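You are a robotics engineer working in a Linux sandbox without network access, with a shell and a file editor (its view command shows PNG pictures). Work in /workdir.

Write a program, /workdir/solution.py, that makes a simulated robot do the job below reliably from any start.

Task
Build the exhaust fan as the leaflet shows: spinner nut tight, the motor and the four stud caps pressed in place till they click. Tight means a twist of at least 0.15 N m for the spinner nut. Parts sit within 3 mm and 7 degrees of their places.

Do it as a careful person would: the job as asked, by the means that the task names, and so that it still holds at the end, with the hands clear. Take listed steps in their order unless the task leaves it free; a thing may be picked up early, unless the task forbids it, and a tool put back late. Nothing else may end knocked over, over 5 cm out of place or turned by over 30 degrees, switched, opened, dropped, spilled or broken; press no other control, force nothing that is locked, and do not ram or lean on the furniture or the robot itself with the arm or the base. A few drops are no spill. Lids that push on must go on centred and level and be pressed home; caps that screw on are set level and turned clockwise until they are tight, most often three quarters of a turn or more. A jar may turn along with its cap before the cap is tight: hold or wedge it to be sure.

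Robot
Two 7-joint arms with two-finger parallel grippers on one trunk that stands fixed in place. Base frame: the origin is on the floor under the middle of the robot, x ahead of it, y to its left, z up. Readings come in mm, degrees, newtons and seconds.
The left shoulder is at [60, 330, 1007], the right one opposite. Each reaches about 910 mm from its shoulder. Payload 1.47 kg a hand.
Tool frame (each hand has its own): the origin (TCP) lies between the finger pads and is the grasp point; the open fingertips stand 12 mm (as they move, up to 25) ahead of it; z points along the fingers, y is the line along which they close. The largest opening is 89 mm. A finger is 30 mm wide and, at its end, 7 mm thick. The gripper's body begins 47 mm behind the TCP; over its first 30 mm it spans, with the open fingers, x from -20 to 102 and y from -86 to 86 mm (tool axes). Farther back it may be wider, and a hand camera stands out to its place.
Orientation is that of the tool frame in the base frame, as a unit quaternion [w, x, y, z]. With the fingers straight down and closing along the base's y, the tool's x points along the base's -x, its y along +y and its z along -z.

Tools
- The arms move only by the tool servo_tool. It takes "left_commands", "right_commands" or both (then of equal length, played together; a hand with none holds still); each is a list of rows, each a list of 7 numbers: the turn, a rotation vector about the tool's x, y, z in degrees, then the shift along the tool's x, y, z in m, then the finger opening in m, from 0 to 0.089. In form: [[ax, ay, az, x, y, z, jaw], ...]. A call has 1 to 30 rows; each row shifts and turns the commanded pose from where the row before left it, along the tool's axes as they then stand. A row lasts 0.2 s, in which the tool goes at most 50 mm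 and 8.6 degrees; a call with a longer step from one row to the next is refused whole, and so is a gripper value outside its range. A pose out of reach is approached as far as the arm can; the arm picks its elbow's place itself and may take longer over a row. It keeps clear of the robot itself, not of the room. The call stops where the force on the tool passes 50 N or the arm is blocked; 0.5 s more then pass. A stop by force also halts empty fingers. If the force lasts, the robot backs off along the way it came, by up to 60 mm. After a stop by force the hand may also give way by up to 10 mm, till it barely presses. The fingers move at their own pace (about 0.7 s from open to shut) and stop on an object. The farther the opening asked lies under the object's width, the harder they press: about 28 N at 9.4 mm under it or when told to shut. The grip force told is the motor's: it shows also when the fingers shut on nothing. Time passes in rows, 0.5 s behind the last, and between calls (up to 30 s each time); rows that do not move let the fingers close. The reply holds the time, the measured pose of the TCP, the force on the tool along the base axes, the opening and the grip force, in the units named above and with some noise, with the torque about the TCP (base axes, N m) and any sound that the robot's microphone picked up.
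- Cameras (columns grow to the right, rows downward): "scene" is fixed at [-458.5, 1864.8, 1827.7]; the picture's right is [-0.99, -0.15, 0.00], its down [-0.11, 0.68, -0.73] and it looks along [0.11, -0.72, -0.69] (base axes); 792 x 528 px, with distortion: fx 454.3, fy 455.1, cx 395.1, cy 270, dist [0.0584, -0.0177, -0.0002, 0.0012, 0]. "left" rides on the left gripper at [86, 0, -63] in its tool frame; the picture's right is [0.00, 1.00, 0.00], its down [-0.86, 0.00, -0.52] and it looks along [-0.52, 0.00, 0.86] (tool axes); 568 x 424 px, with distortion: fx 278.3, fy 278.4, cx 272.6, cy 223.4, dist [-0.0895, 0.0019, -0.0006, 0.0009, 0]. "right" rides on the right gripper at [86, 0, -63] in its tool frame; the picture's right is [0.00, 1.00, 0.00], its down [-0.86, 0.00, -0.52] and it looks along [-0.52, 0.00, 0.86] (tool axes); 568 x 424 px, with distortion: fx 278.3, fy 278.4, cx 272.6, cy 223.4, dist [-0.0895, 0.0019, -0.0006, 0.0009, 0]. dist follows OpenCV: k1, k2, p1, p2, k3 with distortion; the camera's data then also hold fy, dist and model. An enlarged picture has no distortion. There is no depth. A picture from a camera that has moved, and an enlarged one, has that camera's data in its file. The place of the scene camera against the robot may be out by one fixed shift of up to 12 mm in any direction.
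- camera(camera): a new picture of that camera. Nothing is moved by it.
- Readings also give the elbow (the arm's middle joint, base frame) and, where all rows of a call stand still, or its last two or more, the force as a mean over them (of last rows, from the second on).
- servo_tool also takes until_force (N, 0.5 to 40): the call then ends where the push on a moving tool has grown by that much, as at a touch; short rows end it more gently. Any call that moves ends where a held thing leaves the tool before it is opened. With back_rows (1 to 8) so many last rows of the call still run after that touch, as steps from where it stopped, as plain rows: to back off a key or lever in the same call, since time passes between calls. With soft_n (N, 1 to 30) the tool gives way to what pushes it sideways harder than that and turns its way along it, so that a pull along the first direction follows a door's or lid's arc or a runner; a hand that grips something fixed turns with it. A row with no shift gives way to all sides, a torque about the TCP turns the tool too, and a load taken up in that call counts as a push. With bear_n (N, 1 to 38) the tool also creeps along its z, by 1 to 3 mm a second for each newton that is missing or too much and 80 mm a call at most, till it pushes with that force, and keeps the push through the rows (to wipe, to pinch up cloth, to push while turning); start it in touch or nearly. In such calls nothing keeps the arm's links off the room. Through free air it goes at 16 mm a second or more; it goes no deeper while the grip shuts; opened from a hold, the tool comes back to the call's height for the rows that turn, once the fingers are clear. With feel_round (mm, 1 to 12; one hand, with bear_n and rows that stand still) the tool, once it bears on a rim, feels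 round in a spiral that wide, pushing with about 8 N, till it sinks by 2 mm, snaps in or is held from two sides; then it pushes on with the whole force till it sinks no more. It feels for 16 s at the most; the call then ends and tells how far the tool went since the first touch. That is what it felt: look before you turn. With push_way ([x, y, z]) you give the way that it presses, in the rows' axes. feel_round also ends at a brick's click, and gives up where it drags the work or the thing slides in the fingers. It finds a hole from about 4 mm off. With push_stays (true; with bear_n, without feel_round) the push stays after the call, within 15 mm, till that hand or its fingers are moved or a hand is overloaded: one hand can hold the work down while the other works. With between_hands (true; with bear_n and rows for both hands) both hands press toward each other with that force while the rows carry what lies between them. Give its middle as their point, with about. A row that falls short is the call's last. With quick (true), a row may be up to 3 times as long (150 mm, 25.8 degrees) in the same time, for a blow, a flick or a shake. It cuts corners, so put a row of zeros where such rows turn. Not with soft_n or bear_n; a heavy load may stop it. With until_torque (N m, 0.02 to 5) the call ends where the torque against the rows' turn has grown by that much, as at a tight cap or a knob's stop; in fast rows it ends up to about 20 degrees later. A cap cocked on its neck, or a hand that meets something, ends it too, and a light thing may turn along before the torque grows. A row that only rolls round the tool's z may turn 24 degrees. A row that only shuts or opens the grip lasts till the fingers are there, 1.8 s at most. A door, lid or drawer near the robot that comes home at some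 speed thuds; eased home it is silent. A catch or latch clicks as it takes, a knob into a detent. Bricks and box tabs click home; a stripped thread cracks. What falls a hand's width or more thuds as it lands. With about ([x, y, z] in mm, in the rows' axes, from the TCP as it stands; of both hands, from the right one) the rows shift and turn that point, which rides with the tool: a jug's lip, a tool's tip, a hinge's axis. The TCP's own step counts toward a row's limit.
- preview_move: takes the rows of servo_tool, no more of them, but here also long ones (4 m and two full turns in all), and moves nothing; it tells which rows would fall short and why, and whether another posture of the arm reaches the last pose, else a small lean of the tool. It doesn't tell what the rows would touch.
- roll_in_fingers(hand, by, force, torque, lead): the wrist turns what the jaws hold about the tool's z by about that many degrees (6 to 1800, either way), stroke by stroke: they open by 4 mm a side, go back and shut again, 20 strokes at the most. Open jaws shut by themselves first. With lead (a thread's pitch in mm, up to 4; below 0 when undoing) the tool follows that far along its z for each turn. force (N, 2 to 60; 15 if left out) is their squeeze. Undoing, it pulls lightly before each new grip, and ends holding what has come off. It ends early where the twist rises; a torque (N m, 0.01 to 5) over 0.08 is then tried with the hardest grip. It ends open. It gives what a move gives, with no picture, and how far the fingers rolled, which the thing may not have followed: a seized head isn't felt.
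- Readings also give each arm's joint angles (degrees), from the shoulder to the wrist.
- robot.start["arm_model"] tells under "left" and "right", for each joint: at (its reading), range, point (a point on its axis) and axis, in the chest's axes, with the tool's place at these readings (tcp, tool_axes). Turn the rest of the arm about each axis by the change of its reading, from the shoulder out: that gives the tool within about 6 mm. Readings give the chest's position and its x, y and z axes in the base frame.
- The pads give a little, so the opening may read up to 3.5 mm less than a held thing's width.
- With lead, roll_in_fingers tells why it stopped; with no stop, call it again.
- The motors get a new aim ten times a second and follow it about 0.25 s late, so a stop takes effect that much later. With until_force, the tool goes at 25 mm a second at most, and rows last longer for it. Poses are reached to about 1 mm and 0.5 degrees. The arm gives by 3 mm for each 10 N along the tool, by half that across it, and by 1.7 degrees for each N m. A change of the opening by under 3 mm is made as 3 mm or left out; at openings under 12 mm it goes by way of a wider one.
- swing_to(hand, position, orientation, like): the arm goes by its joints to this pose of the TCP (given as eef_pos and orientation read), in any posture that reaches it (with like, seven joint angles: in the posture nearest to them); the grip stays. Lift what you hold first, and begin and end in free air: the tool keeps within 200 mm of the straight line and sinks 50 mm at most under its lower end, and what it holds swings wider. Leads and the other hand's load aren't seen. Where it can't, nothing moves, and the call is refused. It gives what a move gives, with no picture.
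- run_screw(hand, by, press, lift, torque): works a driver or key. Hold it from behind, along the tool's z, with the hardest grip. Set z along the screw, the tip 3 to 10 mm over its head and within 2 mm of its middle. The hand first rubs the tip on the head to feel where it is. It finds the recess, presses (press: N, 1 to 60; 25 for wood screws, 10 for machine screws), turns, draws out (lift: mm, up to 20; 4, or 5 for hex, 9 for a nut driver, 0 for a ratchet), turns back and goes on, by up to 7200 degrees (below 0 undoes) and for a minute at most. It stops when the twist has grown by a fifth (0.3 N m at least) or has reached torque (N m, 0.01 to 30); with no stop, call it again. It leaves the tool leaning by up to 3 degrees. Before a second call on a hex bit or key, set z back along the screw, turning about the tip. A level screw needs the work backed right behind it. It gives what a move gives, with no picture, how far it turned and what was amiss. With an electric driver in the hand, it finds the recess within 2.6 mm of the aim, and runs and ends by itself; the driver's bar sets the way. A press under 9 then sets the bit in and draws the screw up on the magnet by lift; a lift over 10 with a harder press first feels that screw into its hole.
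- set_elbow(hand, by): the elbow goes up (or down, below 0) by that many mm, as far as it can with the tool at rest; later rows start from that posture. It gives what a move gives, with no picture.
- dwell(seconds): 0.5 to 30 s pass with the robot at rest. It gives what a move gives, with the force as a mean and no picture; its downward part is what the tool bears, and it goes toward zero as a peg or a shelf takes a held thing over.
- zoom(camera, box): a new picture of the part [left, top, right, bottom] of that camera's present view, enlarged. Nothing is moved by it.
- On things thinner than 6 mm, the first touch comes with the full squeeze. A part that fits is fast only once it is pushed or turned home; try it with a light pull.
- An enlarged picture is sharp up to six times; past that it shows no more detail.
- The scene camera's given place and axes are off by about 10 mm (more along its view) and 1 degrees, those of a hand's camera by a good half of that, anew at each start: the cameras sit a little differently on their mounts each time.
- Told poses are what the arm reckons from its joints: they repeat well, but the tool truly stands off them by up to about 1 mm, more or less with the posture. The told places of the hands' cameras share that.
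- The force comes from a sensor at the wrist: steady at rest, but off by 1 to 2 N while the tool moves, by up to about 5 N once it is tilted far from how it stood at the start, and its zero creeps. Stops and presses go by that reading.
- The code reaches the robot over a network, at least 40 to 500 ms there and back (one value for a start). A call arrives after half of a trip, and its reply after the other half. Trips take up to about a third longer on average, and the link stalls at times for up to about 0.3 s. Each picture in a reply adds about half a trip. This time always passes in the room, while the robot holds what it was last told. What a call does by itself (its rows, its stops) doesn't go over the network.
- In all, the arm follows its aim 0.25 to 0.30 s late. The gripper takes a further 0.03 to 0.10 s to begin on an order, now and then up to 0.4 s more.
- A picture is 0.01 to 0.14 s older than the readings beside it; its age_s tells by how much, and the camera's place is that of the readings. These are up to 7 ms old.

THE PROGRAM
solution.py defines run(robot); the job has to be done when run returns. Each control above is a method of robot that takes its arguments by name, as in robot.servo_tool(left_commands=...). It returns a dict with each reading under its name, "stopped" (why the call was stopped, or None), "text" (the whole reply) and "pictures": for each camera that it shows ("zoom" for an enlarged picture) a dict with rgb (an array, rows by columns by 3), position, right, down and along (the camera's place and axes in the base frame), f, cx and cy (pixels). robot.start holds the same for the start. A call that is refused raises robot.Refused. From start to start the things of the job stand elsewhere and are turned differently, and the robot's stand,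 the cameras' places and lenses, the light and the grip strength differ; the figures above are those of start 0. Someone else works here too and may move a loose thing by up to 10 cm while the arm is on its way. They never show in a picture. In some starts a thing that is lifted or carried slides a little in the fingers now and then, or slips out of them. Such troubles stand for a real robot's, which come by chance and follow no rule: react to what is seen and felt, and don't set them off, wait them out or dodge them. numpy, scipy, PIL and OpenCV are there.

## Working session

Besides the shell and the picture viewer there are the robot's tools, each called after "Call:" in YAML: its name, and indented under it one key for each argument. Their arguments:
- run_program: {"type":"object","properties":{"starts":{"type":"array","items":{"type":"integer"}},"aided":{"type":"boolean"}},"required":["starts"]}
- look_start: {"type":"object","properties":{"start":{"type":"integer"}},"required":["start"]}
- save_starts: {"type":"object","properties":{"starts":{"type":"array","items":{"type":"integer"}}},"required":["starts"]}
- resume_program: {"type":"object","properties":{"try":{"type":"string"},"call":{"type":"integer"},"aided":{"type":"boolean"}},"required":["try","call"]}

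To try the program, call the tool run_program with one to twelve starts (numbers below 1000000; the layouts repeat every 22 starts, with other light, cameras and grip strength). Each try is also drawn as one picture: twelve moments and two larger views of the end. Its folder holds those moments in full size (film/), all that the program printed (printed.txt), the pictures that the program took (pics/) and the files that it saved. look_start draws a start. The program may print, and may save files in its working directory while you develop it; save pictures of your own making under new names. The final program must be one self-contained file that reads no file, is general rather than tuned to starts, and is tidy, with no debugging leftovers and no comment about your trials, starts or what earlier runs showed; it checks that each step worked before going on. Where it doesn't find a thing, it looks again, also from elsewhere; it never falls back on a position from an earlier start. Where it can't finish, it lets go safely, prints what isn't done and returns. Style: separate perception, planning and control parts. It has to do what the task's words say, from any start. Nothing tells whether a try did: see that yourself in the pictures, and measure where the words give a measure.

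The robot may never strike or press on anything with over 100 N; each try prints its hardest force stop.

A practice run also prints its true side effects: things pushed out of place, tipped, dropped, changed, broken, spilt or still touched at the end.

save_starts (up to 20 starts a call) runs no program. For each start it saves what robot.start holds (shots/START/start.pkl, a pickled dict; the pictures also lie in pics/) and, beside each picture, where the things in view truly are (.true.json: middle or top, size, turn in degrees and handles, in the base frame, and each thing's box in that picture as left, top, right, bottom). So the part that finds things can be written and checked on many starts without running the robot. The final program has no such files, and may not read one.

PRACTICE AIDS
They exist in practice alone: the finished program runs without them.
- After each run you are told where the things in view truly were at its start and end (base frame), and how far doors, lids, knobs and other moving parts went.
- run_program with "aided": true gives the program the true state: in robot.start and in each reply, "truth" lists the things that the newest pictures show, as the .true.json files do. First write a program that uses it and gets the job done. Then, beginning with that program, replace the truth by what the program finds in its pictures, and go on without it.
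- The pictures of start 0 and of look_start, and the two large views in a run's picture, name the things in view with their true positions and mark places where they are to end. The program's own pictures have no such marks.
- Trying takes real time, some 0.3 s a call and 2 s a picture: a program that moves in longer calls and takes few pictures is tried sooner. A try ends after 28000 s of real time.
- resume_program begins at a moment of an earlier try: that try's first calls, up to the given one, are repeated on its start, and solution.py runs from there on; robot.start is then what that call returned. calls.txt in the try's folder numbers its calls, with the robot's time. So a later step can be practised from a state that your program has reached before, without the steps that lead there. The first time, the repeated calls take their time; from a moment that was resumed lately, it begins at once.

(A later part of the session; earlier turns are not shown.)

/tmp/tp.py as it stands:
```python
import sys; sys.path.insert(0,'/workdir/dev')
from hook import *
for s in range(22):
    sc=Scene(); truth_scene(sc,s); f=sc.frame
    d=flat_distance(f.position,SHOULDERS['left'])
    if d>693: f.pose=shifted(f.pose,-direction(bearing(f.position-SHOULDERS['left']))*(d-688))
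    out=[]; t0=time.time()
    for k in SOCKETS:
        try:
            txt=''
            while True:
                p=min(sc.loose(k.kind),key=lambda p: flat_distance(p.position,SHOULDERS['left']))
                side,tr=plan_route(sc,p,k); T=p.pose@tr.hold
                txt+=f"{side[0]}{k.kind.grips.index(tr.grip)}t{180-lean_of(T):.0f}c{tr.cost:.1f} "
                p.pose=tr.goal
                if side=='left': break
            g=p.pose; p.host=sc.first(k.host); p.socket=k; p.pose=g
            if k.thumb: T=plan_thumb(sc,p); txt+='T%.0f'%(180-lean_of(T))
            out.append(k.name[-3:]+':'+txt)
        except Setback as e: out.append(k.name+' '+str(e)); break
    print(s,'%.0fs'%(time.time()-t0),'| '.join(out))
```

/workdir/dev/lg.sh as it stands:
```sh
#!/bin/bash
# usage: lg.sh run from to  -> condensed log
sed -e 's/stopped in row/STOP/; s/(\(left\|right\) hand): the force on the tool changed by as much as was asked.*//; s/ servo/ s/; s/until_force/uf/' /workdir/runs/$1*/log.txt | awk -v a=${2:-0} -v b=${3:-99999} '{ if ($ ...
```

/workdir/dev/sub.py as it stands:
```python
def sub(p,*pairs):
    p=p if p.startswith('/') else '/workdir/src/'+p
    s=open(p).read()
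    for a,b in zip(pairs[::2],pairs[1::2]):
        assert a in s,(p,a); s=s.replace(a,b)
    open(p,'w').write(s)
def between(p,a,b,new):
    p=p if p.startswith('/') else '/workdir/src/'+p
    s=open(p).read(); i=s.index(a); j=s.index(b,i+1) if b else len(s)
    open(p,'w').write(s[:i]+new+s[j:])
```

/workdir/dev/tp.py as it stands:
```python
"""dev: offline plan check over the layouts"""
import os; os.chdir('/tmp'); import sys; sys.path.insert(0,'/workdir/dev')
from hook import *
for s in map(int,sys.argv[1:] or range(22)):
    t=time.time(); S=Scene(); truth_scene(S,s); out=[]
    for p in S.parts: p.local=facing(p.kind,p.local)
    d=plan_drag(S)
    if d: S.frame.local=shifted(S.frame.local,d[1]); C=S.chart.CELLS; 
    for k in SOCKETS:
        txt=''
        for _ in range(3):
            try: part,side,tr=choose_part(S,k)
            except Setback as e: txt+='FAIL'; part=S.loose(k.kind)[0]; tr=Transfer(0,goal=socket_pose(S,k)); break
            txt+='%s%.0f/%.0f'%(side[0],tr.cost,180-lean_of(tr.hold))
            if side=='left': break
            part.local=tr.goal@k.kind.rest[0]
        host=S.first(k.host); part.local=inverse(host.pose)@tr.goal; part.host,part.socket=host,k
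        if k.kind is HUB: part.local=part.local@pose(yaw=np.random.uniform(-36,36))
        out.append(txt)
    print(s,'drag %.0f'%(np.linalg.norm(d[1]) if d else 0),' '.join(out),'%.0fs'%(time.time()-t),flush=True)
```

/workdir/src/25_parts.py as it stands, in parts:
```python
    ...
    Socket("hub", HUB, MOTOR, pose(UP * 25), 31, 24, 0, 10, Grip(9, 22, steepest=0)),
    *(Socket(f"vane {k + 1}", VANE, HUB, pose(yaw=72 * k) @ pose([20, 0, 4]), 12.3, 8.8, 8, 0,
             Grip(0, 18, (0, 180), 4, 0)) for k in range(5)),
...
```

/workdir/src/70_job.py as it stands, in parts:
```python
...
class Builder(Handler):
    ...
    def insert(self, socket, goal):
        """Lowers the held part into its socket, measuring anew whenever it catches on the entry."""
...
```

View /tmp/v.png

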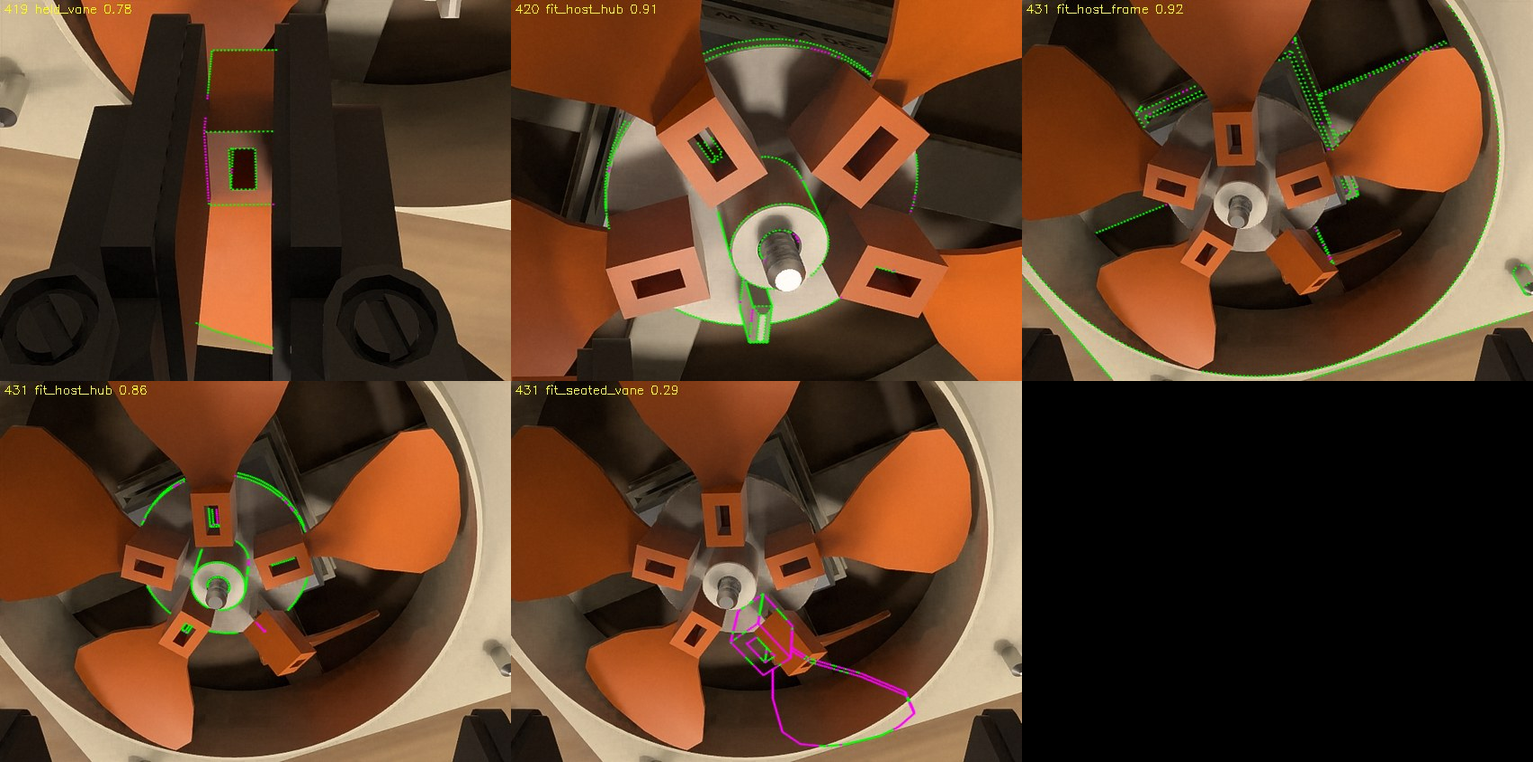

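```bash
cd /workdir && python - <<'EOF'
import sys; sys.path.insert(0,'dev')
from sub import *
sub('25_parts.py','12.3, 8.8, 8, 0,','12.3, 8.8, 7.4, 0,')
EOF
cd dev && time python tp.py 2>&1 | tail -24 | cut -c1-200; cat ../solution.py
```

```text
0 drag 0 r2/20l2/0 r1/10l0/0 l4/0 r1/0l4/0 r1/0l4/0 r1/0l3/0 r2/15l3/0 r0/0l0/0 l0/0 l3/25 l2/15 l1/0 l1/0 6s
1 drag 0 r2/25l2/0 r2/15l0/5 l5/0 r1/0l5/0 r1/0l5/0 r3/15l3/0 r1/0l4/0 r0/0l1/0 l0/5 l3/25 l3/20 l1/0 l1/0 5s
2 drag 40 r2/15l2/0 r1/10l0/0 l5/0 r1/0l5/0 r1/0l5/0 r1/0l3/0 r1/0l3/0 r0/0l1/0 l0/5 l4/30 l3/15 l1/0 l1/0 7s
3 drag 0 r2/20l2/0 r1/10l0/5 l6/0 r1/0l5/0 r1/0l5/0 r2/15l4/0 r1/0l3/0 r0/0l1/0 l0/5 l4/30 l3/15 l1/0 l1/0 6s
4 drag 0 r2/25l2/0 r2/15l0/0 l4/0 l4/0 l7/0 r4/15l4/0 r1/0l3/0 r0/0l0/0 l0/5 l3/25 l3/15 l1/0 l1/0 3s
5 drag 28 r2/20l2/0 r1/10l0/0 l6/0 r1/0l4/0 r1/0l4/0 r3/10l3/0 r2/0l4/0 r0/0l0/0 l0/0 l3/25 l3/15 l1/0 l1/0 7s
6 drag 23 r3/30l2/0 r2/15l0/0 l4/0 l5/0 l5/0 r1/0l4/0 r4/30l3/0 r0/0l0/0 l0/0 l3/20 l3/20 l1/0 l1/0 4s
7 drag 34 r2/25l2/0 r2/15l0/0 r1/0l4/0 r1/0l4/0 r1/0l4/0 r3/15l3/0 r1/0l4/0 r0/0l0/0 l0/0 l3/25 l2/15 l1/0 l1/0 7s
8 drag 0 r3/35l2/0 r2/20l0/0 l4/0 l6/0 r2/5l4/0 r1/0l4/0 r5/30l3/0 r0/5l0/0 l0/5 l3/25 l3/15 l1/0 l1/0 5s
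9 drag 21 r2/20l2/0 r1/10l0/0 l4/0 l7/0 r1/0l4/0 r2/15l3/0 r1/0l4/0 r0/0l0/0 l0/0 l3/25 l2/15 l1/0 l1/0 5s
10 drag 40 r2/20l2/0 r1/10l0/0 r1/0l5/0 r1/0l5/0 r1/0l4/0 r1/0l3/0 r2/10l4/0 r0/0l0/0 l0/5 l4/25 l3/20 l1/0 l1/0 6s
11 drag 35 r2/15l2/0 r1/10l0/0 l4/0 r1/0l4/0 r1/0l4/0 r1/0l3/0 r1/0l3/0 r0/0l0/0 l0/0 l3/20 l3/20 l1/0 l1/0 6s
12 drag 0 r2/25l2/0 r2/15l0/0 l4/0 l4/0 l6/0 r3/15l3/0 r1/0l4/0 r0/0l0/0 l0/0 l3/20 l2/15 l1/0 l1/0 4s
13 drag 16 r2/15l2/0 r1/10l0/0 l5/0 r1/0l4/0 r1/0l4/0 r1/5l3/0 r1/0l4/0 r0/0l0/0 l0/0 l3/25 l2/10 l1/0 l1/0 7s
14 drag 32 r2/25l2/0 r2/15l0/0 l4/0 r1/0l4/0 r1/0l4/0 r3/15l3/0 r1/0l4/0 r0/0l0/0 l0/0 l3/25 l3/20 l1/0 l1/0 5s
15 drag 40 r2/20l2/0 r1/10l0/0 l6/0 r1/0l4/0 r1/0l4/0 r1/0l3/0 r2/15l3/0 r0/0l0/0 l0/0 l3/25 l3/15 l1/0 l1/0 7s
16 drag 42 r2/15l2/0 r1/10l0/5 r1/0l5/0 r1/0l5/0 r1/0l5/0 r1/0l3/0 r1/0l4/0 r0/0l1/0 l0/5 l4/30 l2/15 l1/0 l1/0 10s
17 drag 28 r1/10l2/0 r1/10l0/0 r1/0l4/0 r1/0l4/0 r1/0l4/0 r2/0l4/0 r2/0l3/0 r0/0l0/0 l0/0 l3/25 l2/10 l1/0 l1/0 9s
18 drag 40 r2/15l2/0 r1/10l0/0 l5/0 r1/0l4/0 r1/0l4/0 r1/0l3/0 r1/0l4/0 r0/0l0/0 l0/0 l3/25 l2/10 l1/0 l1/0 7s
19 drag 0 r2/20l2/0 r1/10l0/0 l4/0 l7/0 r1/0l4/0 r2/15l3/0 r1/0l3/0 r0/0l0/0 l0/0 l3/25 l3/15 l1/0 l1/0 5s
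20 drag 0 r2/20l2/0 r1/10l0/0 l6/0 r1/0l5/0 r1/0l4/0 r2/10l3/0 r1/0l4/0 r0/0l0/0 l0/5 l4/25 l3/15 l1/0 l1/0 7s
21 drag 0 r2/15l2/5 r1/10l0/5 l5/0 r1/0l5/0 r1/0l5/0 r1/0l3/0 r1/0l4/0 r0/0l1/0 l0/5 l4/30 l3/20 l1/0 l1/0 7s
import sys; sys.path.insert(0,'/workdir/dev')
from hook import main as run
real	2m16.094s
user	2m14.958s
sys	0m0.135s
```

Call:
run_program:
  starts: [11,12,13,15,16,17,19,20,21,22]

```text
start 11: the program ran to its end; ended at 1037 s after 591 calls; force stops 0; side effects: none; picture: runs/027_start11/film.png
truly, at the start (base frame, mm): exhaust fan frame middle [722.0, 66.0, 762.0], turned -104.0 degrees; blade hub middle [782.0, -243.0, 755.0], turned -90.0 degrees; orange fan vane middle [590.0, -146.0, 753.0], turned -90.0 degrees; orange fan vane middle [590.0, -246.0, 753.0], turned -90.0 degrees; orange fan vane middle [652.0, -146.0, 753.0], turned -90.0 degrees; orange fan vane middle [652.0, -246.0, 753.0], turned -90.0 degrees; orange fan vane middle [714.0, -146.0, 753.0], turned -90.0 degrees; wire guard middle [732.0, 331.0, 776.0], turned -94.0 degrees; square motor middle [782.0, -137.0, 772.0], turned -90.0 degrees; spinner nut middle [714.0, -243.0, 753.0], turned -90.0 degrees; stud cap middle [606.0, 416.0, 751.0], turned -94.0 degrees; stud cap middle [602.0, 366.0, 751.0], turned -94.0 degrees; stud cap middle [599.0, 317.0, 751.0], turned -94.0 degrees; stud cap middle [595.0, 267.0, 751.0], turned -94.0 degrees; guard tray middle [700.0, 334.0, 746.0], turned -94.0 degrees
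truly, at the end (base frame, mm): exhaust fan frame middle [693.0, 79.0, 762.0], turned -104.0 degrees; blade hub middle [693.0, 79.0, 780.0], turned -104.0 degrees; orange fan vane middle [683.0, 37.0, 782.0], turned -104.0 degrees; orange fan vane middle [726.0, 107.0, 782.0], turned 40.0 degrees; orange fan vane middle [729.0, 56.0, 782.0], turned -32.0 degrees; orange fan vane middle [650.0, 76.0, 782.0], turned -176.0 degrees; orange fan vane middle [676.0, 119.0, 782.0], turned 113.0 degrees; wire guard middle [694.0, 79.0, 798.0], turned -104.0 degrees; square motor middle [693.0, 79.0, 772.0], turned -104.0 degrees; spinner nut middle [693.0, 79.0, 800.0], turned -84.0 degrees; stud cap middle [600.0, 22.0, 776.0], turned -89.0 degrees; stud cap middle [636.0, 172.0, 776.0], turned -147.0 degrees; stud cap middle [786.0, 136.0, 776.0], turned -81.0 degrees; stud cap middle [750.0, -14.0, 776.0], turned -142.0 degrees; guard tray middle [700.0, 334.0, 746.0], turned -94.0 degrees; vane tray middle [690.0, -195.0, 747.0], turned -90.0 degrees
The fan is built.

start 12: the program ran to its end; ended at 1063 s after 763 calls; force stops 0; side effects: none; picture: runs/027_start12/film.png
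truly, at the start (base frame, mm): exhaust fan frame middle [705.0, 153.0, 762.0], turned -92.0 degrees; blade hub middle [790.0, -152.0, 755.0], turned -89.0 degrees; orange fan vane middle [597.0, -59.0, 753.0], turned -89.0 degrees; orange fan vane middle [599.0, -159.0, 753.0], turned -89.0 degrees; orange fan vane middle [659.0, -58.0, 753.0], turned -89.0 degrees; orange fan vane middle [661.0, -158.0, 753.0], turned -89.0 degrees; orange fan vane middle [721.0, -57.0, 753.0], turned -89.0 degrees; wire guard middle [724.0, 411.0, 776.0], turned -95.0 degrees; square motor middle [789.0, -46.0, 772.0], turned -89.0 degrees; spinner nut middle [722.0, -153.0, 753.0], turned -89.0 degrees; stud cap middle [599.0, 497.0, 751.0], turned -95.0 degrees; stud cap middle [595.0, 447.0, 751.0], turned -95.0 degrees; stud cap middle [591.0, 397.0, 751.0], turned -95.0 degrees; stud cap middle [586.0, 348.0, 751.0], turned -95.0 degrees
truly, at the end (base frame, mm): exhaust fan frame middle [705.0, 154.0, 762.0], turned -92.0 degrees; blade hub middle [705.0, 154.0, 780.0], turned -95.0 degrees; orange fan vane middle [701.0, 112.0, 782.0], turned -95.0 degrees; orange fan vane middle [733.0, 187.0, 782.0], turned 49.0 degrees; orange fan vane middle [745.0, 138.0, 782.0], turned -23.0 degrees; orange fan vane middle [663.0, 144.0, 782.0], turned -167.0 degrees; orange fan vane middle [683.0, 191.0, 782.0], turned 121.0 degrees; wire guard middle [705.0, 154.0, 798.0], turned -92.0 degrees; square motor middle [705.0, 154.0, 772.0], turned -92.0 degrees; spinner nut middle [705.0, 154.0, 800.0], turned -83.0 degrees; stud cap middle [625.0, 80.0, 776.0], turned -77.0 degrees; stud cap middle [631.0, 234.0, 776.0], turned -140.0 degrees; stud cap middle [785.0, 228.0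, 776.0], turned -74.0 degrees; stud cap middle [779.0, 74.0, 776.0], turned -131.0 degrees; guard tray middle [692.0, 414.0, 746.0], turned -95.0 degrees; vane tray middle [696.0, -106.0, 747.0], turned -89.0 degrees
Looking again: the hub is not seen where it should be.
Looking again: the vane does not go in.
The fan is built.

start 13: the program ran to its end; ended at 996 s after 588 calls; force stops 0; side effects: none; picture: runs/027_start13/film.png
truly, at the start (base frame, mm): exhaust fan frame middle [703.0, 68.0, 762.0], turned -81.0 degrees; blade hub middle [779.0, -259.0, 755.0], turned -95.0 degrees; orange fan vane middle [597.0, -147.0, 753.0], turned -95.0 degrees; orange fan vane middle [588.0, -246.0, 753.0], turned -95.0 degrees; orange fan vane middle [658.0, -152.0, 753.0], turned -95.0 degrees; orange fan vane middle [650.0, -252.0, 753.0], turned -95.0 degrees; orange fan vane middle [720.0, -157.0, 753.0], turned -95.0 degrees; wire guard middle [724.0, 321.0, 776.0], turned -90.0 degrees; square motor middle [789.0, -154.0, 772.0], turned -95.0 degrees; spinner nut middle [712.0, -254.0, 753.0], turned -95.0 degrees; stud cap middle [592.0, 397.0, 751.0], turned -90.0 degrees; stud cap middle [592.0, 347.0, 751.0], turned -90.0 degrees; stud cap middle [592.0, 297.0, 751.0], turned -90.0 degrees; stud cap middle [591.0, 247.0, 751.0], turned -90.0 degrees; vane tray middle [692.0, -204.0, 747.0], turned -95.0 degrees
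truly, at the end (base frame, mm): exhaust fan frame middle [689.0, 74.0, 762.0], turned -81.0 degrees; blade hub middle [689.0, 74.0, 780.0], turned -83.0 degrees; orange fan vane middle [694.0, 31.0, 782.0], turned -83.0 degrees; orange fan vane middle [709.0, 112.0, 782.0], turned 61.0 degrees; orange fan vane middle [731.0, 66.0, 782.0], turned -11.0 degrees; orange fan vane middle [650.0, 55.0, 782.0], turned -155.0 degrees; orange fan vane middle [659.0, 105.0, 782.0], turned 133.0 degrees; wire guard middle [688.0, 75.0, 798.0], turned -81.0 degrees; square motor middle [689.0, 74.0, 772.0], turned -81.0 degrees; spinner nut middle [689.0, 74.0, 800.0], turned -60.0 degrees; stud cap middle [600.0, 138.0, 776.0], turned -108.0 degrees; stud cap middle [777.0, 10.0, 776.0], turned -138.0 degrees; stud cap middle [753.0, 162.0, 776.0], turned -24.0 degrees; stud cap middle [624.0, -14.0, 776.0], turned -39.0 degrees; guard tray middle [692.0, 322.0, 746.0], turned -90.0 degrees; vane tray middle [691.0, -204.0, 747.0], turned -95.0 degrees
The fan is built.

start 15: the program ran to its end; ended at 1126 s after 625 calls; force stops 0; side effects: none; picture: runs/027_start15/film.png
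truly, at the start (base frame, mm): exhaust fan frame middle [735.0, 73.0, 762.0], turned -83.0 degrees; blade hub middle [791.0, -261.0, 755.0], turned -97.0 degrees; orange fan vane middle [613.0, -141.0, 753.0], turned -97.0 degrees; orange fan vane middle [601.0, -240.0, 753.0], turned -97.0 degrees; orange fan vane middle [675.0, -149.0, 753.0], turned -97.0 degrees; orange fan vane middle [662.0, -248.0, 753.0], turned -97.0 degrees; orange fan vane middle [736.0, -157.0, 753.0], turned -97.0 degrees; wire guard middle [734.0, 328.0, 776.0], turned -94.0 degrees; square motor middle [804.0, -156.0, 772.0], turned -97.0 degrees; spinner nut middle [724.0, -252.0, 753.0], turned -97.0 degrees; stud cap middle [607.0, 412.0, 751.0], turned -94.0 degrees; stud cap middle [604.0, 362.0, 751.0], turned -94.0 degrees; stud cap middle [600.0, 312.0, 751.0], turned -94.0 degrees; stud cap middle [597.0, 262.0, 751.0], turned -94.0 degrees; vane tray middle [706.0, -202.0, 747.0], turned -97.0 degrees; guard tray middle [702.0, 330.0, 746.0], turned -94.0 degrees
truly, at the end (base frame, mm): exhaust fan frame middle [699.0, 88.0, 762.0], turned -83.0 degrees; blade hub middle [699.0, 88.0, 780.0], turned -85.0 degrees; orange fan vane middle [703.0, 45.0, 782.0], turned -85.0 degrees; orange fan vane middle [721.0, 125.0, 782.0], turned 59.0 degrees; orange fan vane middle [741.0, 79.0, 782.0], turned -13.0 degrees; orange fan vane middle [671.0, 120.0, 782.0], turned 131.0 degrees; orange fan vane middle [659.0, 71.0, 782.0], turned -157.0 degrees; wire guard middle [699.0, 88.0, 798.0], turned -83.0 degrees; square motor middle [699.0, 88.0, 772.0], turned -83.0 degrees; spinner nut middle [699.0, 88.0, 800.0], turned -77.0 degrees; stud cap middle [631.0, 3.0, 776.0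], turned -70.0 degrees; stud cap middle [613.0, 156.0, 776.0], turned -118.0 degrees; stud cap middle [784.0, 21.0, 776.0], turned -104.0 degrees; stud cap middle [766.0, 174.0, 776.0], turned -60.0 degrees; guard tray middle [702.0, 330.0, 746.0], turned -94.0 degrees; vane tray middle [706.0, -202.0, 747.0], turned -97.0 degrees
The fan is built.

start 16: the program ran to its end; ended at 957 s after 619 calls; force stops 0; side effects: none; picture: runs/027_start16/film.png
truly, at the start (base frame, mm): exhaust fan frame middle [724.0, 23.0, 762.0], turned -81.0 degrees; blade hub middle [780.0, -304.0, 755.0], turned -96.0 degrees; orange fan vane middle [599.0, -189.0, 753.0], turned -96.0 degrees; orange fan vane middle [589.0, -289.0, 753.0], turned -96.0 degrees; orange fan vane middle [660.0, -195.0, 753.0], turned -96.0 degrees; orange fan vane middle [650.0, -295.0, 753.0], turned -96.0 degrees; orange fan vane middle [722.0, -202.0, 753.0], turned -96.0 degrees; wire guard middle [722.0, 275.0, 776.0], turned -90.0 degrees; square motor middle [790.0, -199.0, 772.0], turned -96.0 degrees; spinner nut middle [712.0, -298.0, 753.0], turned -96.0 degrees; stud cap middle [590.0, 350.0, 751.0], turned -90.0 degrees; stud cap middle [590.0, 300.0, 751.0], turned -90.0 degrees; stud cap middle [590.0, 250.0, 751.0], turned -90.0 degrees; stud cap middle [590.0, 200.0, 751.0], turned -90.0 degrees; vane tray middle [693.0, -247.0, 747.0], turned -96.0 degrees; guard tray middle [690.0, 275.0, 746.0], turned -90.0 degrees
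truly, at the end (base frame, mm): exhaust fan frame middle [672.0, 34.0, 762.0], turned -82.0 degrees; blade hub middle [673.0, 34.0, 780.0], turned -85.0 degrees; orange fan vane middle [676.0, -9.0, 782.0], turned -85.0 degrees; orange fan vane middle [695.0, 71.0, 782.0], turned 59.0 degrees; orange fan vane middle [715.0, 24.0, 782.0], turned -13.0 degrees; orange fan vane middle [633.0, 17.0, 782.0], turned -157.0 degrees; orange fan vane middle [644.0, 66.0, 782.0], turned 131.0 degrees; wire guard middle [672.0, 34.0, 798.0], turned -82.0 degrees; square motor middle [672.0, 34.0, 772.0], turned -82.0 degrees; spinner nut middle [672.0, 34.0, 800.0], turned -63.0 degrees; stud cap middle [760.0, -31.0, 776.0], turned -134.0 degrees; stud cap middle [737.0, 121.0, 776.0], turned -43.0 degrees; stud cap middle [585.0, 99.0, 776.0], turned -91.0 degrees; stud cap middle [607.0, -54.0, 776.0], turned -32.0 degrees; guard tray middle [690.0, 275.0, 746.0], turned -90.0 degrees; vane tray middle [693.0, -247.0, 747.0], turned -96.0 degrees
The fan is built.

start 17: the program ran to its end; ended at 1095 s after 739 calls; force stops 0; side effects: none; picture: runs/027_start17/film.png
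truly, at the start (base frame, mm): exhaust fan frame middle [699.0, 30.0, 762.0], turned -86.0 degrees; blade hub middle [782.0, -290.0, 755.0], turned -90.0 degrees; orange fan vane middle [590.0, -195.0, 753.0], turned -90.0 degrees; orange fan vane middle [590.0, -295.0, 753.0], turned -90.0 degrees; orange fan vane middle [652.0, -194.0, 753.0], turned -90.0 degrees; orange fan vane middle [652.0, -294.0, 753.0], turned -90.0 degrees; orange fan vane middle [714.0, -194.0, 753.0], turned -90.0 degrees; wire guard middle [740.0, 280.0, 776.0], turned -95.0 degrees; square motor middle [782.0, -184.0, 772.0], turned -90.0 degrees; spinner nut middle [714.0, -291.0, 753.0], turned -90.0 degrees; stud cap middle [615.0, 366.0, 751.0], turned -95.0 degrees; stud cap middle [611.0, 316.0, 751.0], turned -95.0 degrees; stud cap middle [607.0, 266.0, 751.0], turned -95.0 degrees; stud cap middle [603.0, 216.0, 751.0], turned -95.0 degrees; guard tray middle [708.0, 283.0, 746.0], turned -95.0 degrees; vane tray middle [690.0, -243.0, 747.0], turned -90.0 degrees
truly, at the end (base frame, mm): exhaust fan frame middle [676.0, 40.0, 762.0], turned -85.0 degrees; blade hub middle [676.0, 40.0, 780.0], turned -87.0 degrees; orange fan vane middle [678.0, -3.0, 782.0], turned -87.0 degrees; orange fan vane middle [699.0, 76.0, 782.0], turned 57.0 degrees; orange fan vane middle [718.0, 29.0, 782.0], turned -15.0 degrees; orange fan vane middle [636.0, 24.0, 782.0], turned -159.0 degrees; orange fan vane middle [649.0, 73.0, 782.0], turned 129.0 degrees; wire guard middle [676.0, 40.0, 798.0], turned -86.0 degrees; square motor middle [676.0, 40.0, 772.0], turned -85.0 degrees; spinner nut middle [676.0, 40.0, 800.0], turned -68.0 degrees; stud cap middle [605.0, -43.0, 776.0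], turned -63.0 degrees; stud cap middle [746.0, 123.0, 776.0], turned -37.0 degrees; stud cap middle [759.0, -30.0, 776.0], turned -139.0 degrees; stud cap middle [592.0, 110.0, 776.0], turned -110.0 degrees; guard tray middle [708.0, 283.0, 746.0], turned -95.0 degrees; vane tray middle [690.0, -243.0, 747.0], turned -90.0 degrees
The fan is built.

start 19: the program ran to its end; ended at 1174 s after 707 calls; force stops 0; side effects: none; picture: runs/027_start19/film.png
truly, at the start (base frame, mm): exhaust fan frame middle [703.0, 103.0, 762.0], turned -90.0 degrees; blade hub middle [782.0, -193.0, 755.0], turned -90.0 degrees; orange fan vane middle [590.0, -96.0, 753.0], turned -90.0 degrees; orange fan vane middle [590.0, -196.0, 753.0], turned -90.0 degrees; orange fan vane middle [652.0, -96.0, 753.0], turned -90.0 degrees; orange fan vane middle [652.0, -196.0, 753.0], turned -90.0 degrees; orange fan vane middle [714.0, -96.0, 753.0], turned -90.0 degrees; wire guard middle [736.0, 355.0, 776.0], turned -86.0 degrees; square motor middle [782.0, -87.0, 772.0], turned -90.0 degrees; spinner nut middle [714.0, -193.0, 753.0], turned -90.0 degrees; stud cap middle [599.0, 421.0, 751.0], turned -86.0 degrees; stud cap middle [602.0, 371.0, 751.0], turned -86.0 degrees; stud cap middle [605.0, 322.0, 751.0], turned -86.0 degrees; stud cap middle [608.0, 272.0, 751.0], turned -86.0 degrees
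truly, at the end (base frame, mm): exhaust fan frame middle [703.0, 104.0, 762.0], turned -90.0 degrees; blade hub middle [703.0, 104.0, 780.0], turned -91.0 degrees; orange fan vane middle [702.0, 61.0, 782.0], turned -91.0 degrees; orange fan vane middle [730.0, 138.0, 782.0], turned 53.0 degrees; orange fan vane middle [744.0, 90.0, 782.0], turned -19.0 degrees; orange fan vane middle [662.0, 92.0, 782.0], turned -163.0 degrees; orange fan vane middle [679.0, 140.0, 782.0], turned 125.0 degrees; wire guard middle [703.0, 104.0, 798.0], turned -90.0 degrees; square motor middle [703.0, 104.0, 772.0], turned -90.0 degrees; spinner nut middle [703.0, 104.0, 800.0], turned -81.0 degrees; stud cap middle [626.0, 181.0, 776.0], turned -130.0 degrees; stud cap middle [780.0, 28.0, 776.0], turned -121.0 degrees; stud cap middle [780.0, 182.0, 776.0], turned -48.0 degrees; stud cap middle [626.0, 27.0, 776.0], turned -53.0 degrees; guard tray middle [704.0, 353.0, 746.0], turned -86.0 degrees; vane tray middle [690.0, -145.0, 747.0], turned -90.0 degrees
Looking again: the fingers don't get down beside the spinner nut.
Looking again: the left hand did not get there: stopped in row 8 (left hand): the held thing left the tool; the commanded pose is now the measured one.
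The fan is built.

start 20: the program ran to its end; ended at 1038 s after 612 calls; force stops 0; side effects: none; picture: runs/027_start20/film.png
truly, at the start (base frame, mm): exhaust fan frame middle [696.0, 70.0, 762.0], turned -88.0 degrees; blade hub middle [788.0, -255.0, 755.0], turned -94.0 degrees; orange fan vane middle [604.0, -144.0, 753.0], turned -94.0 degrees; orange fan vane middle [597.0, -244.0, 753.0], turned -94.0 degrees; orange fan vane middle [666.0, -149.0, 753.0], turned -94.0 degrees; orange fan vane middle [659.0, -248.0, 753.0], turned -94.0 degrees; orange fan vane middle [728.0, -153.0, 753.0], turned -94.0 degrees; wire guard middle [740.0, 326.0, 776.0], turned -93.0 degrees; square motor middle [796.0, -149.0, 772.0], turned -94.0 degrees; spinner nut middle [721.0, -250.0, 753.0], turned -94.0 degrees; stud cap middle [612.0, 407.0, 751.0], turned -93.0 degrees; stud cap middle [610.0, 357.0, 751.0], turned -93.0 degrees; stud cap middle [607.0, 307.0, 751.0], turned -93.0 degrees; stud cap middle [605.0, 258.0, 751.0], turned -93.0 degrees; vane tray middle [700.0, -200.0, 747.0], turned -94.0 degrees; guard tray middle [709.0, 328.0, 746.0], turned -93.0 degrees
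truly, at the end (base frame, mm): exhaust fan frame middle [695.0, 70.0, 762.0], turned -88.0 degrees; blade hub middle [695.0, 70.0, 780.0], turned -87.0 degrees; orange fan vane middle [698.0, 27.0, 782.0], turned -86.0 degrees; orange fan vane middle [718.0, 106.0, 782.0], turned 58.0 degrees; orange fan vane middle [737.0, 59.0, 782.0], turned -14.0 degrees; orange fan vane middle [655.0, 54.0, 782.0], turned -158.0 degrees; orange fan vane middle [668.0, 103.0, 782.0], turned 130.0 degrees; wire guard middle [696.0, 70.0, 798.0], turned -88.0 degrees; square motor middle [695.0, 70.0, 772.0], turned -88.0 degrees; spinner nut middle [695.0, 70.0, 800.0], turned -82.0 degrees; stud cap middle [621.0, -10.0, 776.0], turned -58.0 degrees; stud cap middle [615.0, 144.0, 776.0], turned -126.0 degrees; stud cap middle [775.0, -4.0, 776.0], turned -122.0 degrees; stud cap middle [769.0, 150.0, 776.0], turned -44.0 degrees; guard tray middle [709.0, 328.0, 746.0], turned -93.0 degrees; vane tray middle [700.0, -200.0, 747.0], turned -94.0 degrees
The fan is built.

start 21: the program ran to its end; ended at 967 s after 592 calls; force stops 0; side effects: none; picture: runs/027_start21/film.png
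truly, at the start (base frame, mm): exhaust fan frame middle [706.0, 82.0, 762.0], turned -93.0 degrees; blade hub middle [782.0, -243.0, 755.0], turned -90.0 degrees; orange fan vane middle [590.0, -146.0, 753.0], turned -90.0 degrees; orange fan vane middle [590.0, -246.0, 753.0], turned -90.0 degrees; orange fan vane middle [652.0, -146.0, 753.0], turned -90.0 degrees; orange fan vane middle [652.0, -246.0, 753.0], turned -90.0 degrees; orange fan vane middle [714.0, -146.0, 753.0], turned -90.0 degrees; wire guard middle [734.0, 335.0, 776.0], turned -85.0 degrees; square motor middle [782.0, -137.0, 772.0], turned -90.0 degrees; spinner nut middle [714.0, -243.0, 753.0], turned -90.0 degrees; stud cap middle [596.0, 399.0, 751.0], turned -85.0 degrees; stud cap middle [600.0, 349.0, 751.0], turned -85.0 degrees; stud cap middle [605.0, 299.0, 751.0], turned -85.0 degrees; stud cap middle [609.0, 249.0, 751.0], turned -85.0 degrees; vane tray middle [690.0, -195.0, 747.0], turned -90.0 degrees; guard tray middle [702.0, 333.0, 746.0], turned -85.0 degrees
truly, at the end (base frame, mm): exhaust fan frame middle [706.0, 83.0, 762.0], turned -94.0 degrees; blade hub middle [706.0, 83.0, 780.0], turned -95.0 degrees; orange fan vane middle [702.0, 40.0, 782.0], turned -95.0 degrees; orange fan vane middle [734.0, 116.0, 782.0], turned 49.0 degrees; orange fan vane middle [745.0, 66.0, 782.0], turned -23.0 degrees; orange fan vane middle [664.0, 73.0, 782.0], turned -167.0 degrees; orange fan vane middle [683.0, 120.0, 782.0], turned 121.0 degrees; wire guard middle [706.0, 83.0, 798.0], turned -94.0 degrees; square motor middle [706.0, 83.0, 772.0], turned -93.0 degrees; spinner nut middle [706.0, 83.0, 800.0], turned -52.0 degrees; stud cap middle [778.0, 1.0, 776.0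], turned -111.0 degrees; stud cap middle [787.0, 155.0, 776.0], turned -50.0 degrees; stud cap middle [633.0, 165.0, 776.0], turned -103.0 degrees; stud cap middle [624.0, 11.0, 776.0], turned -41.0 degrees; guard tray middle [702.0, 333.0, 746.0], turned -85.0 degrees; vane tray middle [690.0, -195.0, 747.0], turned -90.0 degrees
The fan is built.

start 22: the program ran to its end; ended at 919 s after 584 calls; force stops 0; side effects: none; picture: runs/027_start22/film.png
truly, at the start (base frame, mm): exhaust fan frame middle [702.0, 104.0, 762.0], turned -87.0 degrees; blade hub middle [772.0, -217.0, 755.0], turned -99.0 degrees; orange fan vane middle [598.0, -91.0, 753.0], turned -99.0 degrees; orange fan vane middle [582.0, -190.0, 753.0], turned -99.0 degrees; orange fan vane middle [659.0, -101.0, 753.0], turned -99.0 degrees; orange fan vane middle [643.0, -200.0, 753.0], turned -99.0 degrees; orange fan vane middle [720.0, -111.0, 753.0], turned -99.0 degrees; wire guard middle [723.0, 374.0, 776.0], turned -90.0 degrees; square motor middle [789.0, -112.0, 772.0], turned -99.0 degrees; spinner nut middle [705.0, -206.0, 753.0], turned -99.0 degrees; stud cap middle [591.0, 449.0, 751.0], turned -90.0 degrees; stud cap middle [591.0, 399.0, 751.0], turned -90.0 degrees; stud cap middle [591.0, 349.0, 751.0], turned -90.0 degrees; stud cap middle [591.0, 299.0, 751.0], turned -90.0 degrees; vane tray middle [689.0, -155.0, 747.0], turned -99.0 degrees; guard tray middle [691.0, 374.0, 746.0], turned -90.0 degrees
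truly, at the end (base frame, mm): exhaust fan frame middle [701.0, 105.0, 762.0], turned -87.0 degrees; blade hub middle [701.0, 105.0, 780.0], turned -90.0 degrees; orange fan vane middle [701.0, 62.0, 782.0], turned -90.0 degrees; orange fan vane middle [742.0, 92.0, 782.0], turned -18.0 degrees; orange fan vane middle [727.0, 140.0, 782.0], turned 54.0 degrees; orange fan vane middle [676.0, 140.0, 782.0], turned 126.0 degrees; orange fan vane middle [660.0, 92.0, 782.0], turned -162.0 degrees; wire guard middle [702.0, 105.0, 798.0], turned -88.0 degrees; square motor middle [701.0, 105.0, 772.0], turned -87.0 degrees; spinner nut middle [701.0, 105.0, 800.0], turned -74.0 degrees; stud cap middle [628.0, 24.0, 776.0], turned -79.0 degrees; stud cap middle [621.0, 178.0, 776.0], turned -139.0 degrees; stud cap middle [782.0, 32.0, 776.0], turned -151.0 degrees; stud cap middle [775.0, 186.0, 776.0], turned -52.0 degrees; guard tray middle [691.0, 374.0, 746.0], turned -90.0 degrees; vane tray middle [688.0, -155.0, 747.0], turned -99.0 degrees
The fan is built.
```

```bash
cd /workdir && python dev/st.py 027 | cut -c1-420; W=170 dev/lg.sh 027_start16 48 68 all | grep -v MERIT | tail -24
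```

```text
027_start11 
  | survey@17 
  | motor@51 R L ok 1.3 [snap 25] 0.1 | hub@116 R L ok -0.3 
  | vane1@155 L ok 0.5 | vane2@180 R L ok 0.3 | vane3@222 R L ok 2.9 -0.0 | vane4@275 R L ok 0.4 | vane5@318 R L ok 0.5 
  | nut@360 R L MISS ok 6.4 0.5 | guard@425 L ok -1.1 | cap1@447 L ok 0.6 [snap 25] -0.9 | cap2@482 L ok 0.3 [snap 25] -0.6 | cap3@519 L ok 0.7 [snap 25] -0.4 | cap4@555 L ok 0.6 [snap 25] -0.4
   low: held.cap@458:0.57 1
027_start12 
  | survey@17 
  | motor@57 R L ok 1.4 [snap 40] 0.0 | hub@109 R <<114 the hub is not seen where it should be>> 
  | survey@118 | hub@156 R L ok -0.4 
  | vane1@195 L MISS ok 0.3 | vane2@230 L MISS MISS MISS MISS MISS MISS MISS MISS <<319 the vane does not go in>> 
  | survey@330 
  | vane1@366 0.4 | vane2@372 L ok 0.3 | vane3@397 L ok -0.0 | vane4@421 R L ok 0.2 | vane5@463 R L ok 4.0 0.3 
  | nut@515 0.4 0.4 R L MISS ok 6.3 0.3 | guard@598 L ok 0.1 | cap1@620 L ok 1.5 [snap 25] 0.5 | cap2@655 L ok 1.6 [snap 25] 0.2 | cap3@690 L ok 1.2 [snap 25] 0.1 | cap4@726 L ok 1.5 [snap 25] 0.1
   low: closely.hub@114:0.05 held.hub@165:0.56 held.vane@474:0.59 held.cap@666:0.59 4
027_start13 
  | survey@17 
  | motor@51 R L ok 0.9 [snap 40] -0.3 | hub@119 R L ok -0.9 
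  | vane1@159 L ok 0.2 | vane2@183 R L ok 4.3 0.1 | vane3@236 R L ok 0.2 | vane4@280 R L ok 0.2 | vane5@323 R L ok 0.3 
  | nut@365 R L ok 5.9 0.1 | guard@423 L ok 0.2 | cap1@445 L ok 1.7 [snap 25] 0.9 | cap2@480 L ok 1.3 [snap 25] 0.1 | cap3@516 L ok 1.9 [snap 25] 0.5 | cap4@551 L ok 1.4 [snap 25] 0.3
   low: held.vane@247:0.57 held.vane@293:0.59 held.vane@334:0.61 held.cap@456:0.6 4
027_start15 
  | survey@17 
  | motor@49 R L ok 0.9 [snap 25] -0.3 | hub@114 R L MISS ok -0.7 
  | vane1@164 L ok 0.3 | vane2@188 R L ok 3.5 0.5 | vane3@240 R L ok 0.3 | vane4@282 R L ok 0.2 | vane5@323 R L ok 0.6 
  | nut@369 0.3 0.4 R L MISS ok 6.3 0.4 | guard@450 L MISS ok 0.1 | cap1@482 L ok 1.3 [snap 25] -0.2 | cap2@517 L ok 0.9 [snap 25] -0.8 | cap3@553 L ok 1.0 [snap 25] -0.1 | cap4@588 L ok 0.6 [snap 25] -0.5
   low: held.cap@493:0.54 1
027_start16 
  | survey@17 
  | motor@49 R L ok 0.9 [snap 40] -0.5 | hub@118 R L ok -0.8 
  | vane1@171 R L ok 0.3 | vane2@213 R L ok -0.1 | vane3@254 R L ok 0.1 | vane4@295 R L ok 0.2 | vane5@338 R L ok 0.3 
  | nut@380 0.1 0.2 R L ok 6.1 0.3 | guard@453 L ok 0.4 | cap1@475 L ok 1.7 [snap 25] 1.1 | cap2@510 L ok 1.2 [snap 25] -0.1 | cap3@545 L ok 1.4 [snap 25] 0.3 | cap4@580 L ok 1.5 [snap 40] 0.0
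   low: held.cap@486:0.61 1
027_start17 
  | survey@17 
  | motor@90 R L ok 0.9 [snap 25] -0.3 | hub@153 R L MISS ok -0.8 
  | vane1@200 R L MISS MISS MISS MISS MISS MISS MISS ok 0.2 | vane2@312 R L ok 0.1 | vane3@353 R L ok 3.9 0.1 | vane4@404 R L ok 0.2 | vane5@448 R L ok 0.5 
  | nut@488 0.2 0.3 R L ok 6.1 0.3 | guard@563 L MISS ok -0.0 | cap1@595 L ok 1.4 [snap 25] 0.3 | cap2@630 L ok 1.2 [snap 25] -0.3 | cap3@666 L ok 1.2 [snap 25] -0.1 | cap4@702 L ok 1.0 [snap 25] -0.2
   low: held.cap@606:0.58 1
027_start19 
  | survey@17 
  | motor@53 R L MISS ok 1.4 [snap 25] 0.3 | hub@112 R L ok -0.7 
  | vane1@155 L ok 4.4 0.2 | vane2@190 R L ok 0.3 | vane3@231 R L ok 4.5 0.2 | vane4@283 R L ok 0.1 | vane5@325 R L ok 0.4 
  | nut@366 0.4 0.4 R <<394 the fingers don't get down beside the spinner nut>> 
  | survey@398 
  | vane1@426 0.6 | vane2@432 0.2 | vane3@437 0.2 | vane4@442 0.3 | vane5@447 0.4 
  | nut@452 R L ok 6.1 0.2 | guard@508 L !!LEFT@515 <<515 the left hand did not get there: stopped in row 8 (left hand): the held thing left the tool; the commanded pose is now the measured one>> 
  | survey@518 | guard@542 L ok 0.2 | cap1@566 L ok 1.3 [snap 25] 0.0 | cap2@601 L ok 1.0 [snap 25] 0.2 | cap3@636 L ok 1.6 [snap 25] 0.1 | cap4@671 L ok 1.5 [snap 25] 0.1
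   low: held.vane@336:0.58 held.cap@577:0.51 2
027_start20 
  | survey@17 
  | motor@54 R L MISS ok 1.0 [snap 40] -0.2 | hub@117 R L ok -0.8 
  | vane1@157 L ok 0.3 | vane2@182 R L ok 3.7 0.1 | vane3@235 R L ok 4.1 0.2 | vane4@287 R L ok 0.0 | vane5@327 R L MISS ok 0.2 
  | nut@381 R L MISS ok 5.9 0.3 | guard@447 L ok -0.2 | cap1@469 L ok 1.2 [snap 25] 0.3 | cap2@505 L ok 1.1 [snap 25] -0.0 | cap3@541 L ok 1.6 [snap 25] 0.3 | cap4@576 L ok 1.1 [snap 25] -0.0
   low:  0
027_start21 
  | survey@17 
  | motor@56 R L ok 1.3 [snap 40] -0.2 | hub@109 R L ok -0.9 
  | vane1@150 L ok 0.3 | vane2@174 R L ok 0.1 | vane3@214 R L ok 2.7 -0.3 | vane4@266 R L ok 0.2 | vane5@309 R L ok 0.3 
  | nut@351 0.2 0.4 R L ok 6.1 0.0 | guard@426 L ok -0.7 | cap1@448 L ok 1.5 [snap 25] -0.1 | cap2@484 L ok 1.4 [snap 25] -0.1 | cap3@519 L ok 0.8 [snap 25] -0.2 | cap4@555 L ok 1.0 [snap 25] -0.2
   low: held.cap@459:0.59 held.cap@495:0.57 2
027_start22 
  | survey@17 
  | motor@52 R L ok 1.2 [snap 25] 0.0 | hub@101 R L MISS MISS ok -0.6 
  | vane1@156 L ok 0.4 | vane2@180 R L ok 0.3 | vane3@220 R L ok 0.3 | vane4@260 R L ok 0.1 | vane5@300 R L ok 0.4 
  | nut@343 0.4 0.4 R L ok 6.0 0.5 | guard@418 L ok -0.6 | cap1@441 L ok 0.6 [snap 25] -0.7 | cap2@477 L ok 0.7 [snap 25] -0.3 | cap3@512 L ok 1.1 [snap 25] 0.1 | cap4@548 L ok 1.2 [snap 25] -0.0
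   low: held.vane@191:0.57 held.cap@523:0.6 2
  49   46.8 l s 1  [660.3, 355.1, 959.9] h0.1 t20.2 F [-0.6, 0.1, 0.2] M [-0.03, -0.09, 0.0] g 0.0 
CHECKPOINT motor 49
  50   47.9 r s 1  [627.6, -180.1, 951.7] h0.3 t31.3 F [-0.1, -0.1, -0.2] M [0.01, -0.03, 0.0] g 0.0 
  51   49.5 r s 5  [658.3, -356.4, 959.9] h0.1 t19.9 F [0.3, 0.6, 0.4] M [-0.08, 0.06, -0.04] g 0.0 
  52   52.7 l s13  [646.0, 36.4, 870.2] h80.4 t0.3 F [-0.4, 0.5, -0.1] M [-0.05, -0.08, 0.0] g 20.1 
  53   53.9 l s 3  [644.4, 35.1, 817.0] h79.8 t0.3 F [0.1, -0.2, -0.1] M [0.01, 0.02, 0.0] g 20.1 
  54   55.5 l s 5 {'uf': 8} [646.3, 35.6, 795.9] h80.3 t0.3 F [-0.4, 0.0, -0.4] M [-0.01, -0.06, 0.0] g 20.1 
  55   56.5 l s 1  [645.6, 35.6, 796.0] h80.8 t0.5 F [-0.2, 0.2, 0.1] M [-0.02, -0.07, 0.26] g 4.8 
  56   58.9 l s 9 {'uf': 20} [607.4, 42.4, 797.3] h81.0 t0.6 F [3.7, -0.8, 1.1] M [0.06, -0.14, -0.02] g 4.8 
  57   59.7 l s 1 {'uf': 20} [607.4, 42.4, 797.3] h81.0 t0.6 F [3.9, -0.8, 1.2] M [0.0, -0.09, -0.04] g 4.8 
  58   60.5 l s 1  [607.4, 42.4, 797.3] h81.0 t0.6 F [-0.2, 0.8, 2.2] M [-0.02, 0.0, -0.01] g 4.8 
  59   61.5 l s 1  [607.4, 42.7, 795.9] h81.0 t0.6 F [0.1, 0.2, -0.2] M [-0.04, 0.02, -0.01] g 20.1 
  60   62.7 l s 3  [607.4, 42.8, 825.0] h81.0 t0.6 F [-0.3, 0.1, 0.0] M [-0.02, -0.04, -0.01] g 20.1 
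  61   63.5 l s 1  [607.7, 43.5, 843.8] h81.0 t0.5 F [-0.2, 0.2, -0.8] M [-0.02, -0.03, 0.0] g 20.1 
  62   67.3 l s14  [686.6, 28.3, 883.6] h-25.4 t0.2 F [-0.3, 0.0, 0.3] M [-0.01, -0.06, -0.01] g 88.7 
       SEE frame frame 0.92 [683.72, 30.48, 739.15] yaw -81.8 lean 0.1 d [-0.6, -0.5, -0.5, 0.0, 0.1, -0.6]
PICK right motor [ 793. -200.  745.] lean 0 cost 1.6 tilt 15 8 0.0
  64   69.5 l s 1  [686.2, 28.6, 883.0] h-25.3 t0.2 F [-0.3, 0.2, 0.2] M [-0.03, -0.04, -0.01] g 88.7 
  65   72.0 l s 9  [660.9, 355.2, 959.5] h-0.1 t19.9 F [-0.2, -0.3, 0.0] M [0.01, -0.05, 0.01] g 88.7 
  66   73.9 r s 6  [787.4, -200.4, 875.0] h-5.9 t14.9 F [-0.4, 0.5, -0.2] M [-0.06, -0.06, -0.03] g 70.0 
       SEE standing motor 0.79 [793.26, -200.76, 744.2] yaw -95.9 lean 0.2 d [0.2, -0.5, -0.4, -0.0, 0.1, -0.0]
  68   75.7 r s 3  [787.5, -200.1, 833.0] h-5.9 t14.9 F [-0.4, -0.1, 0.2] M [0.01, -0.06, 0.0] g 63.9 
       SEE closely motor 0.74 [792.81, -200.92, 744.04] yaw -95.9 lean 0.2 d [-0.4, -0.2, -0.2, -0.1, -0.0, -0.0]
```

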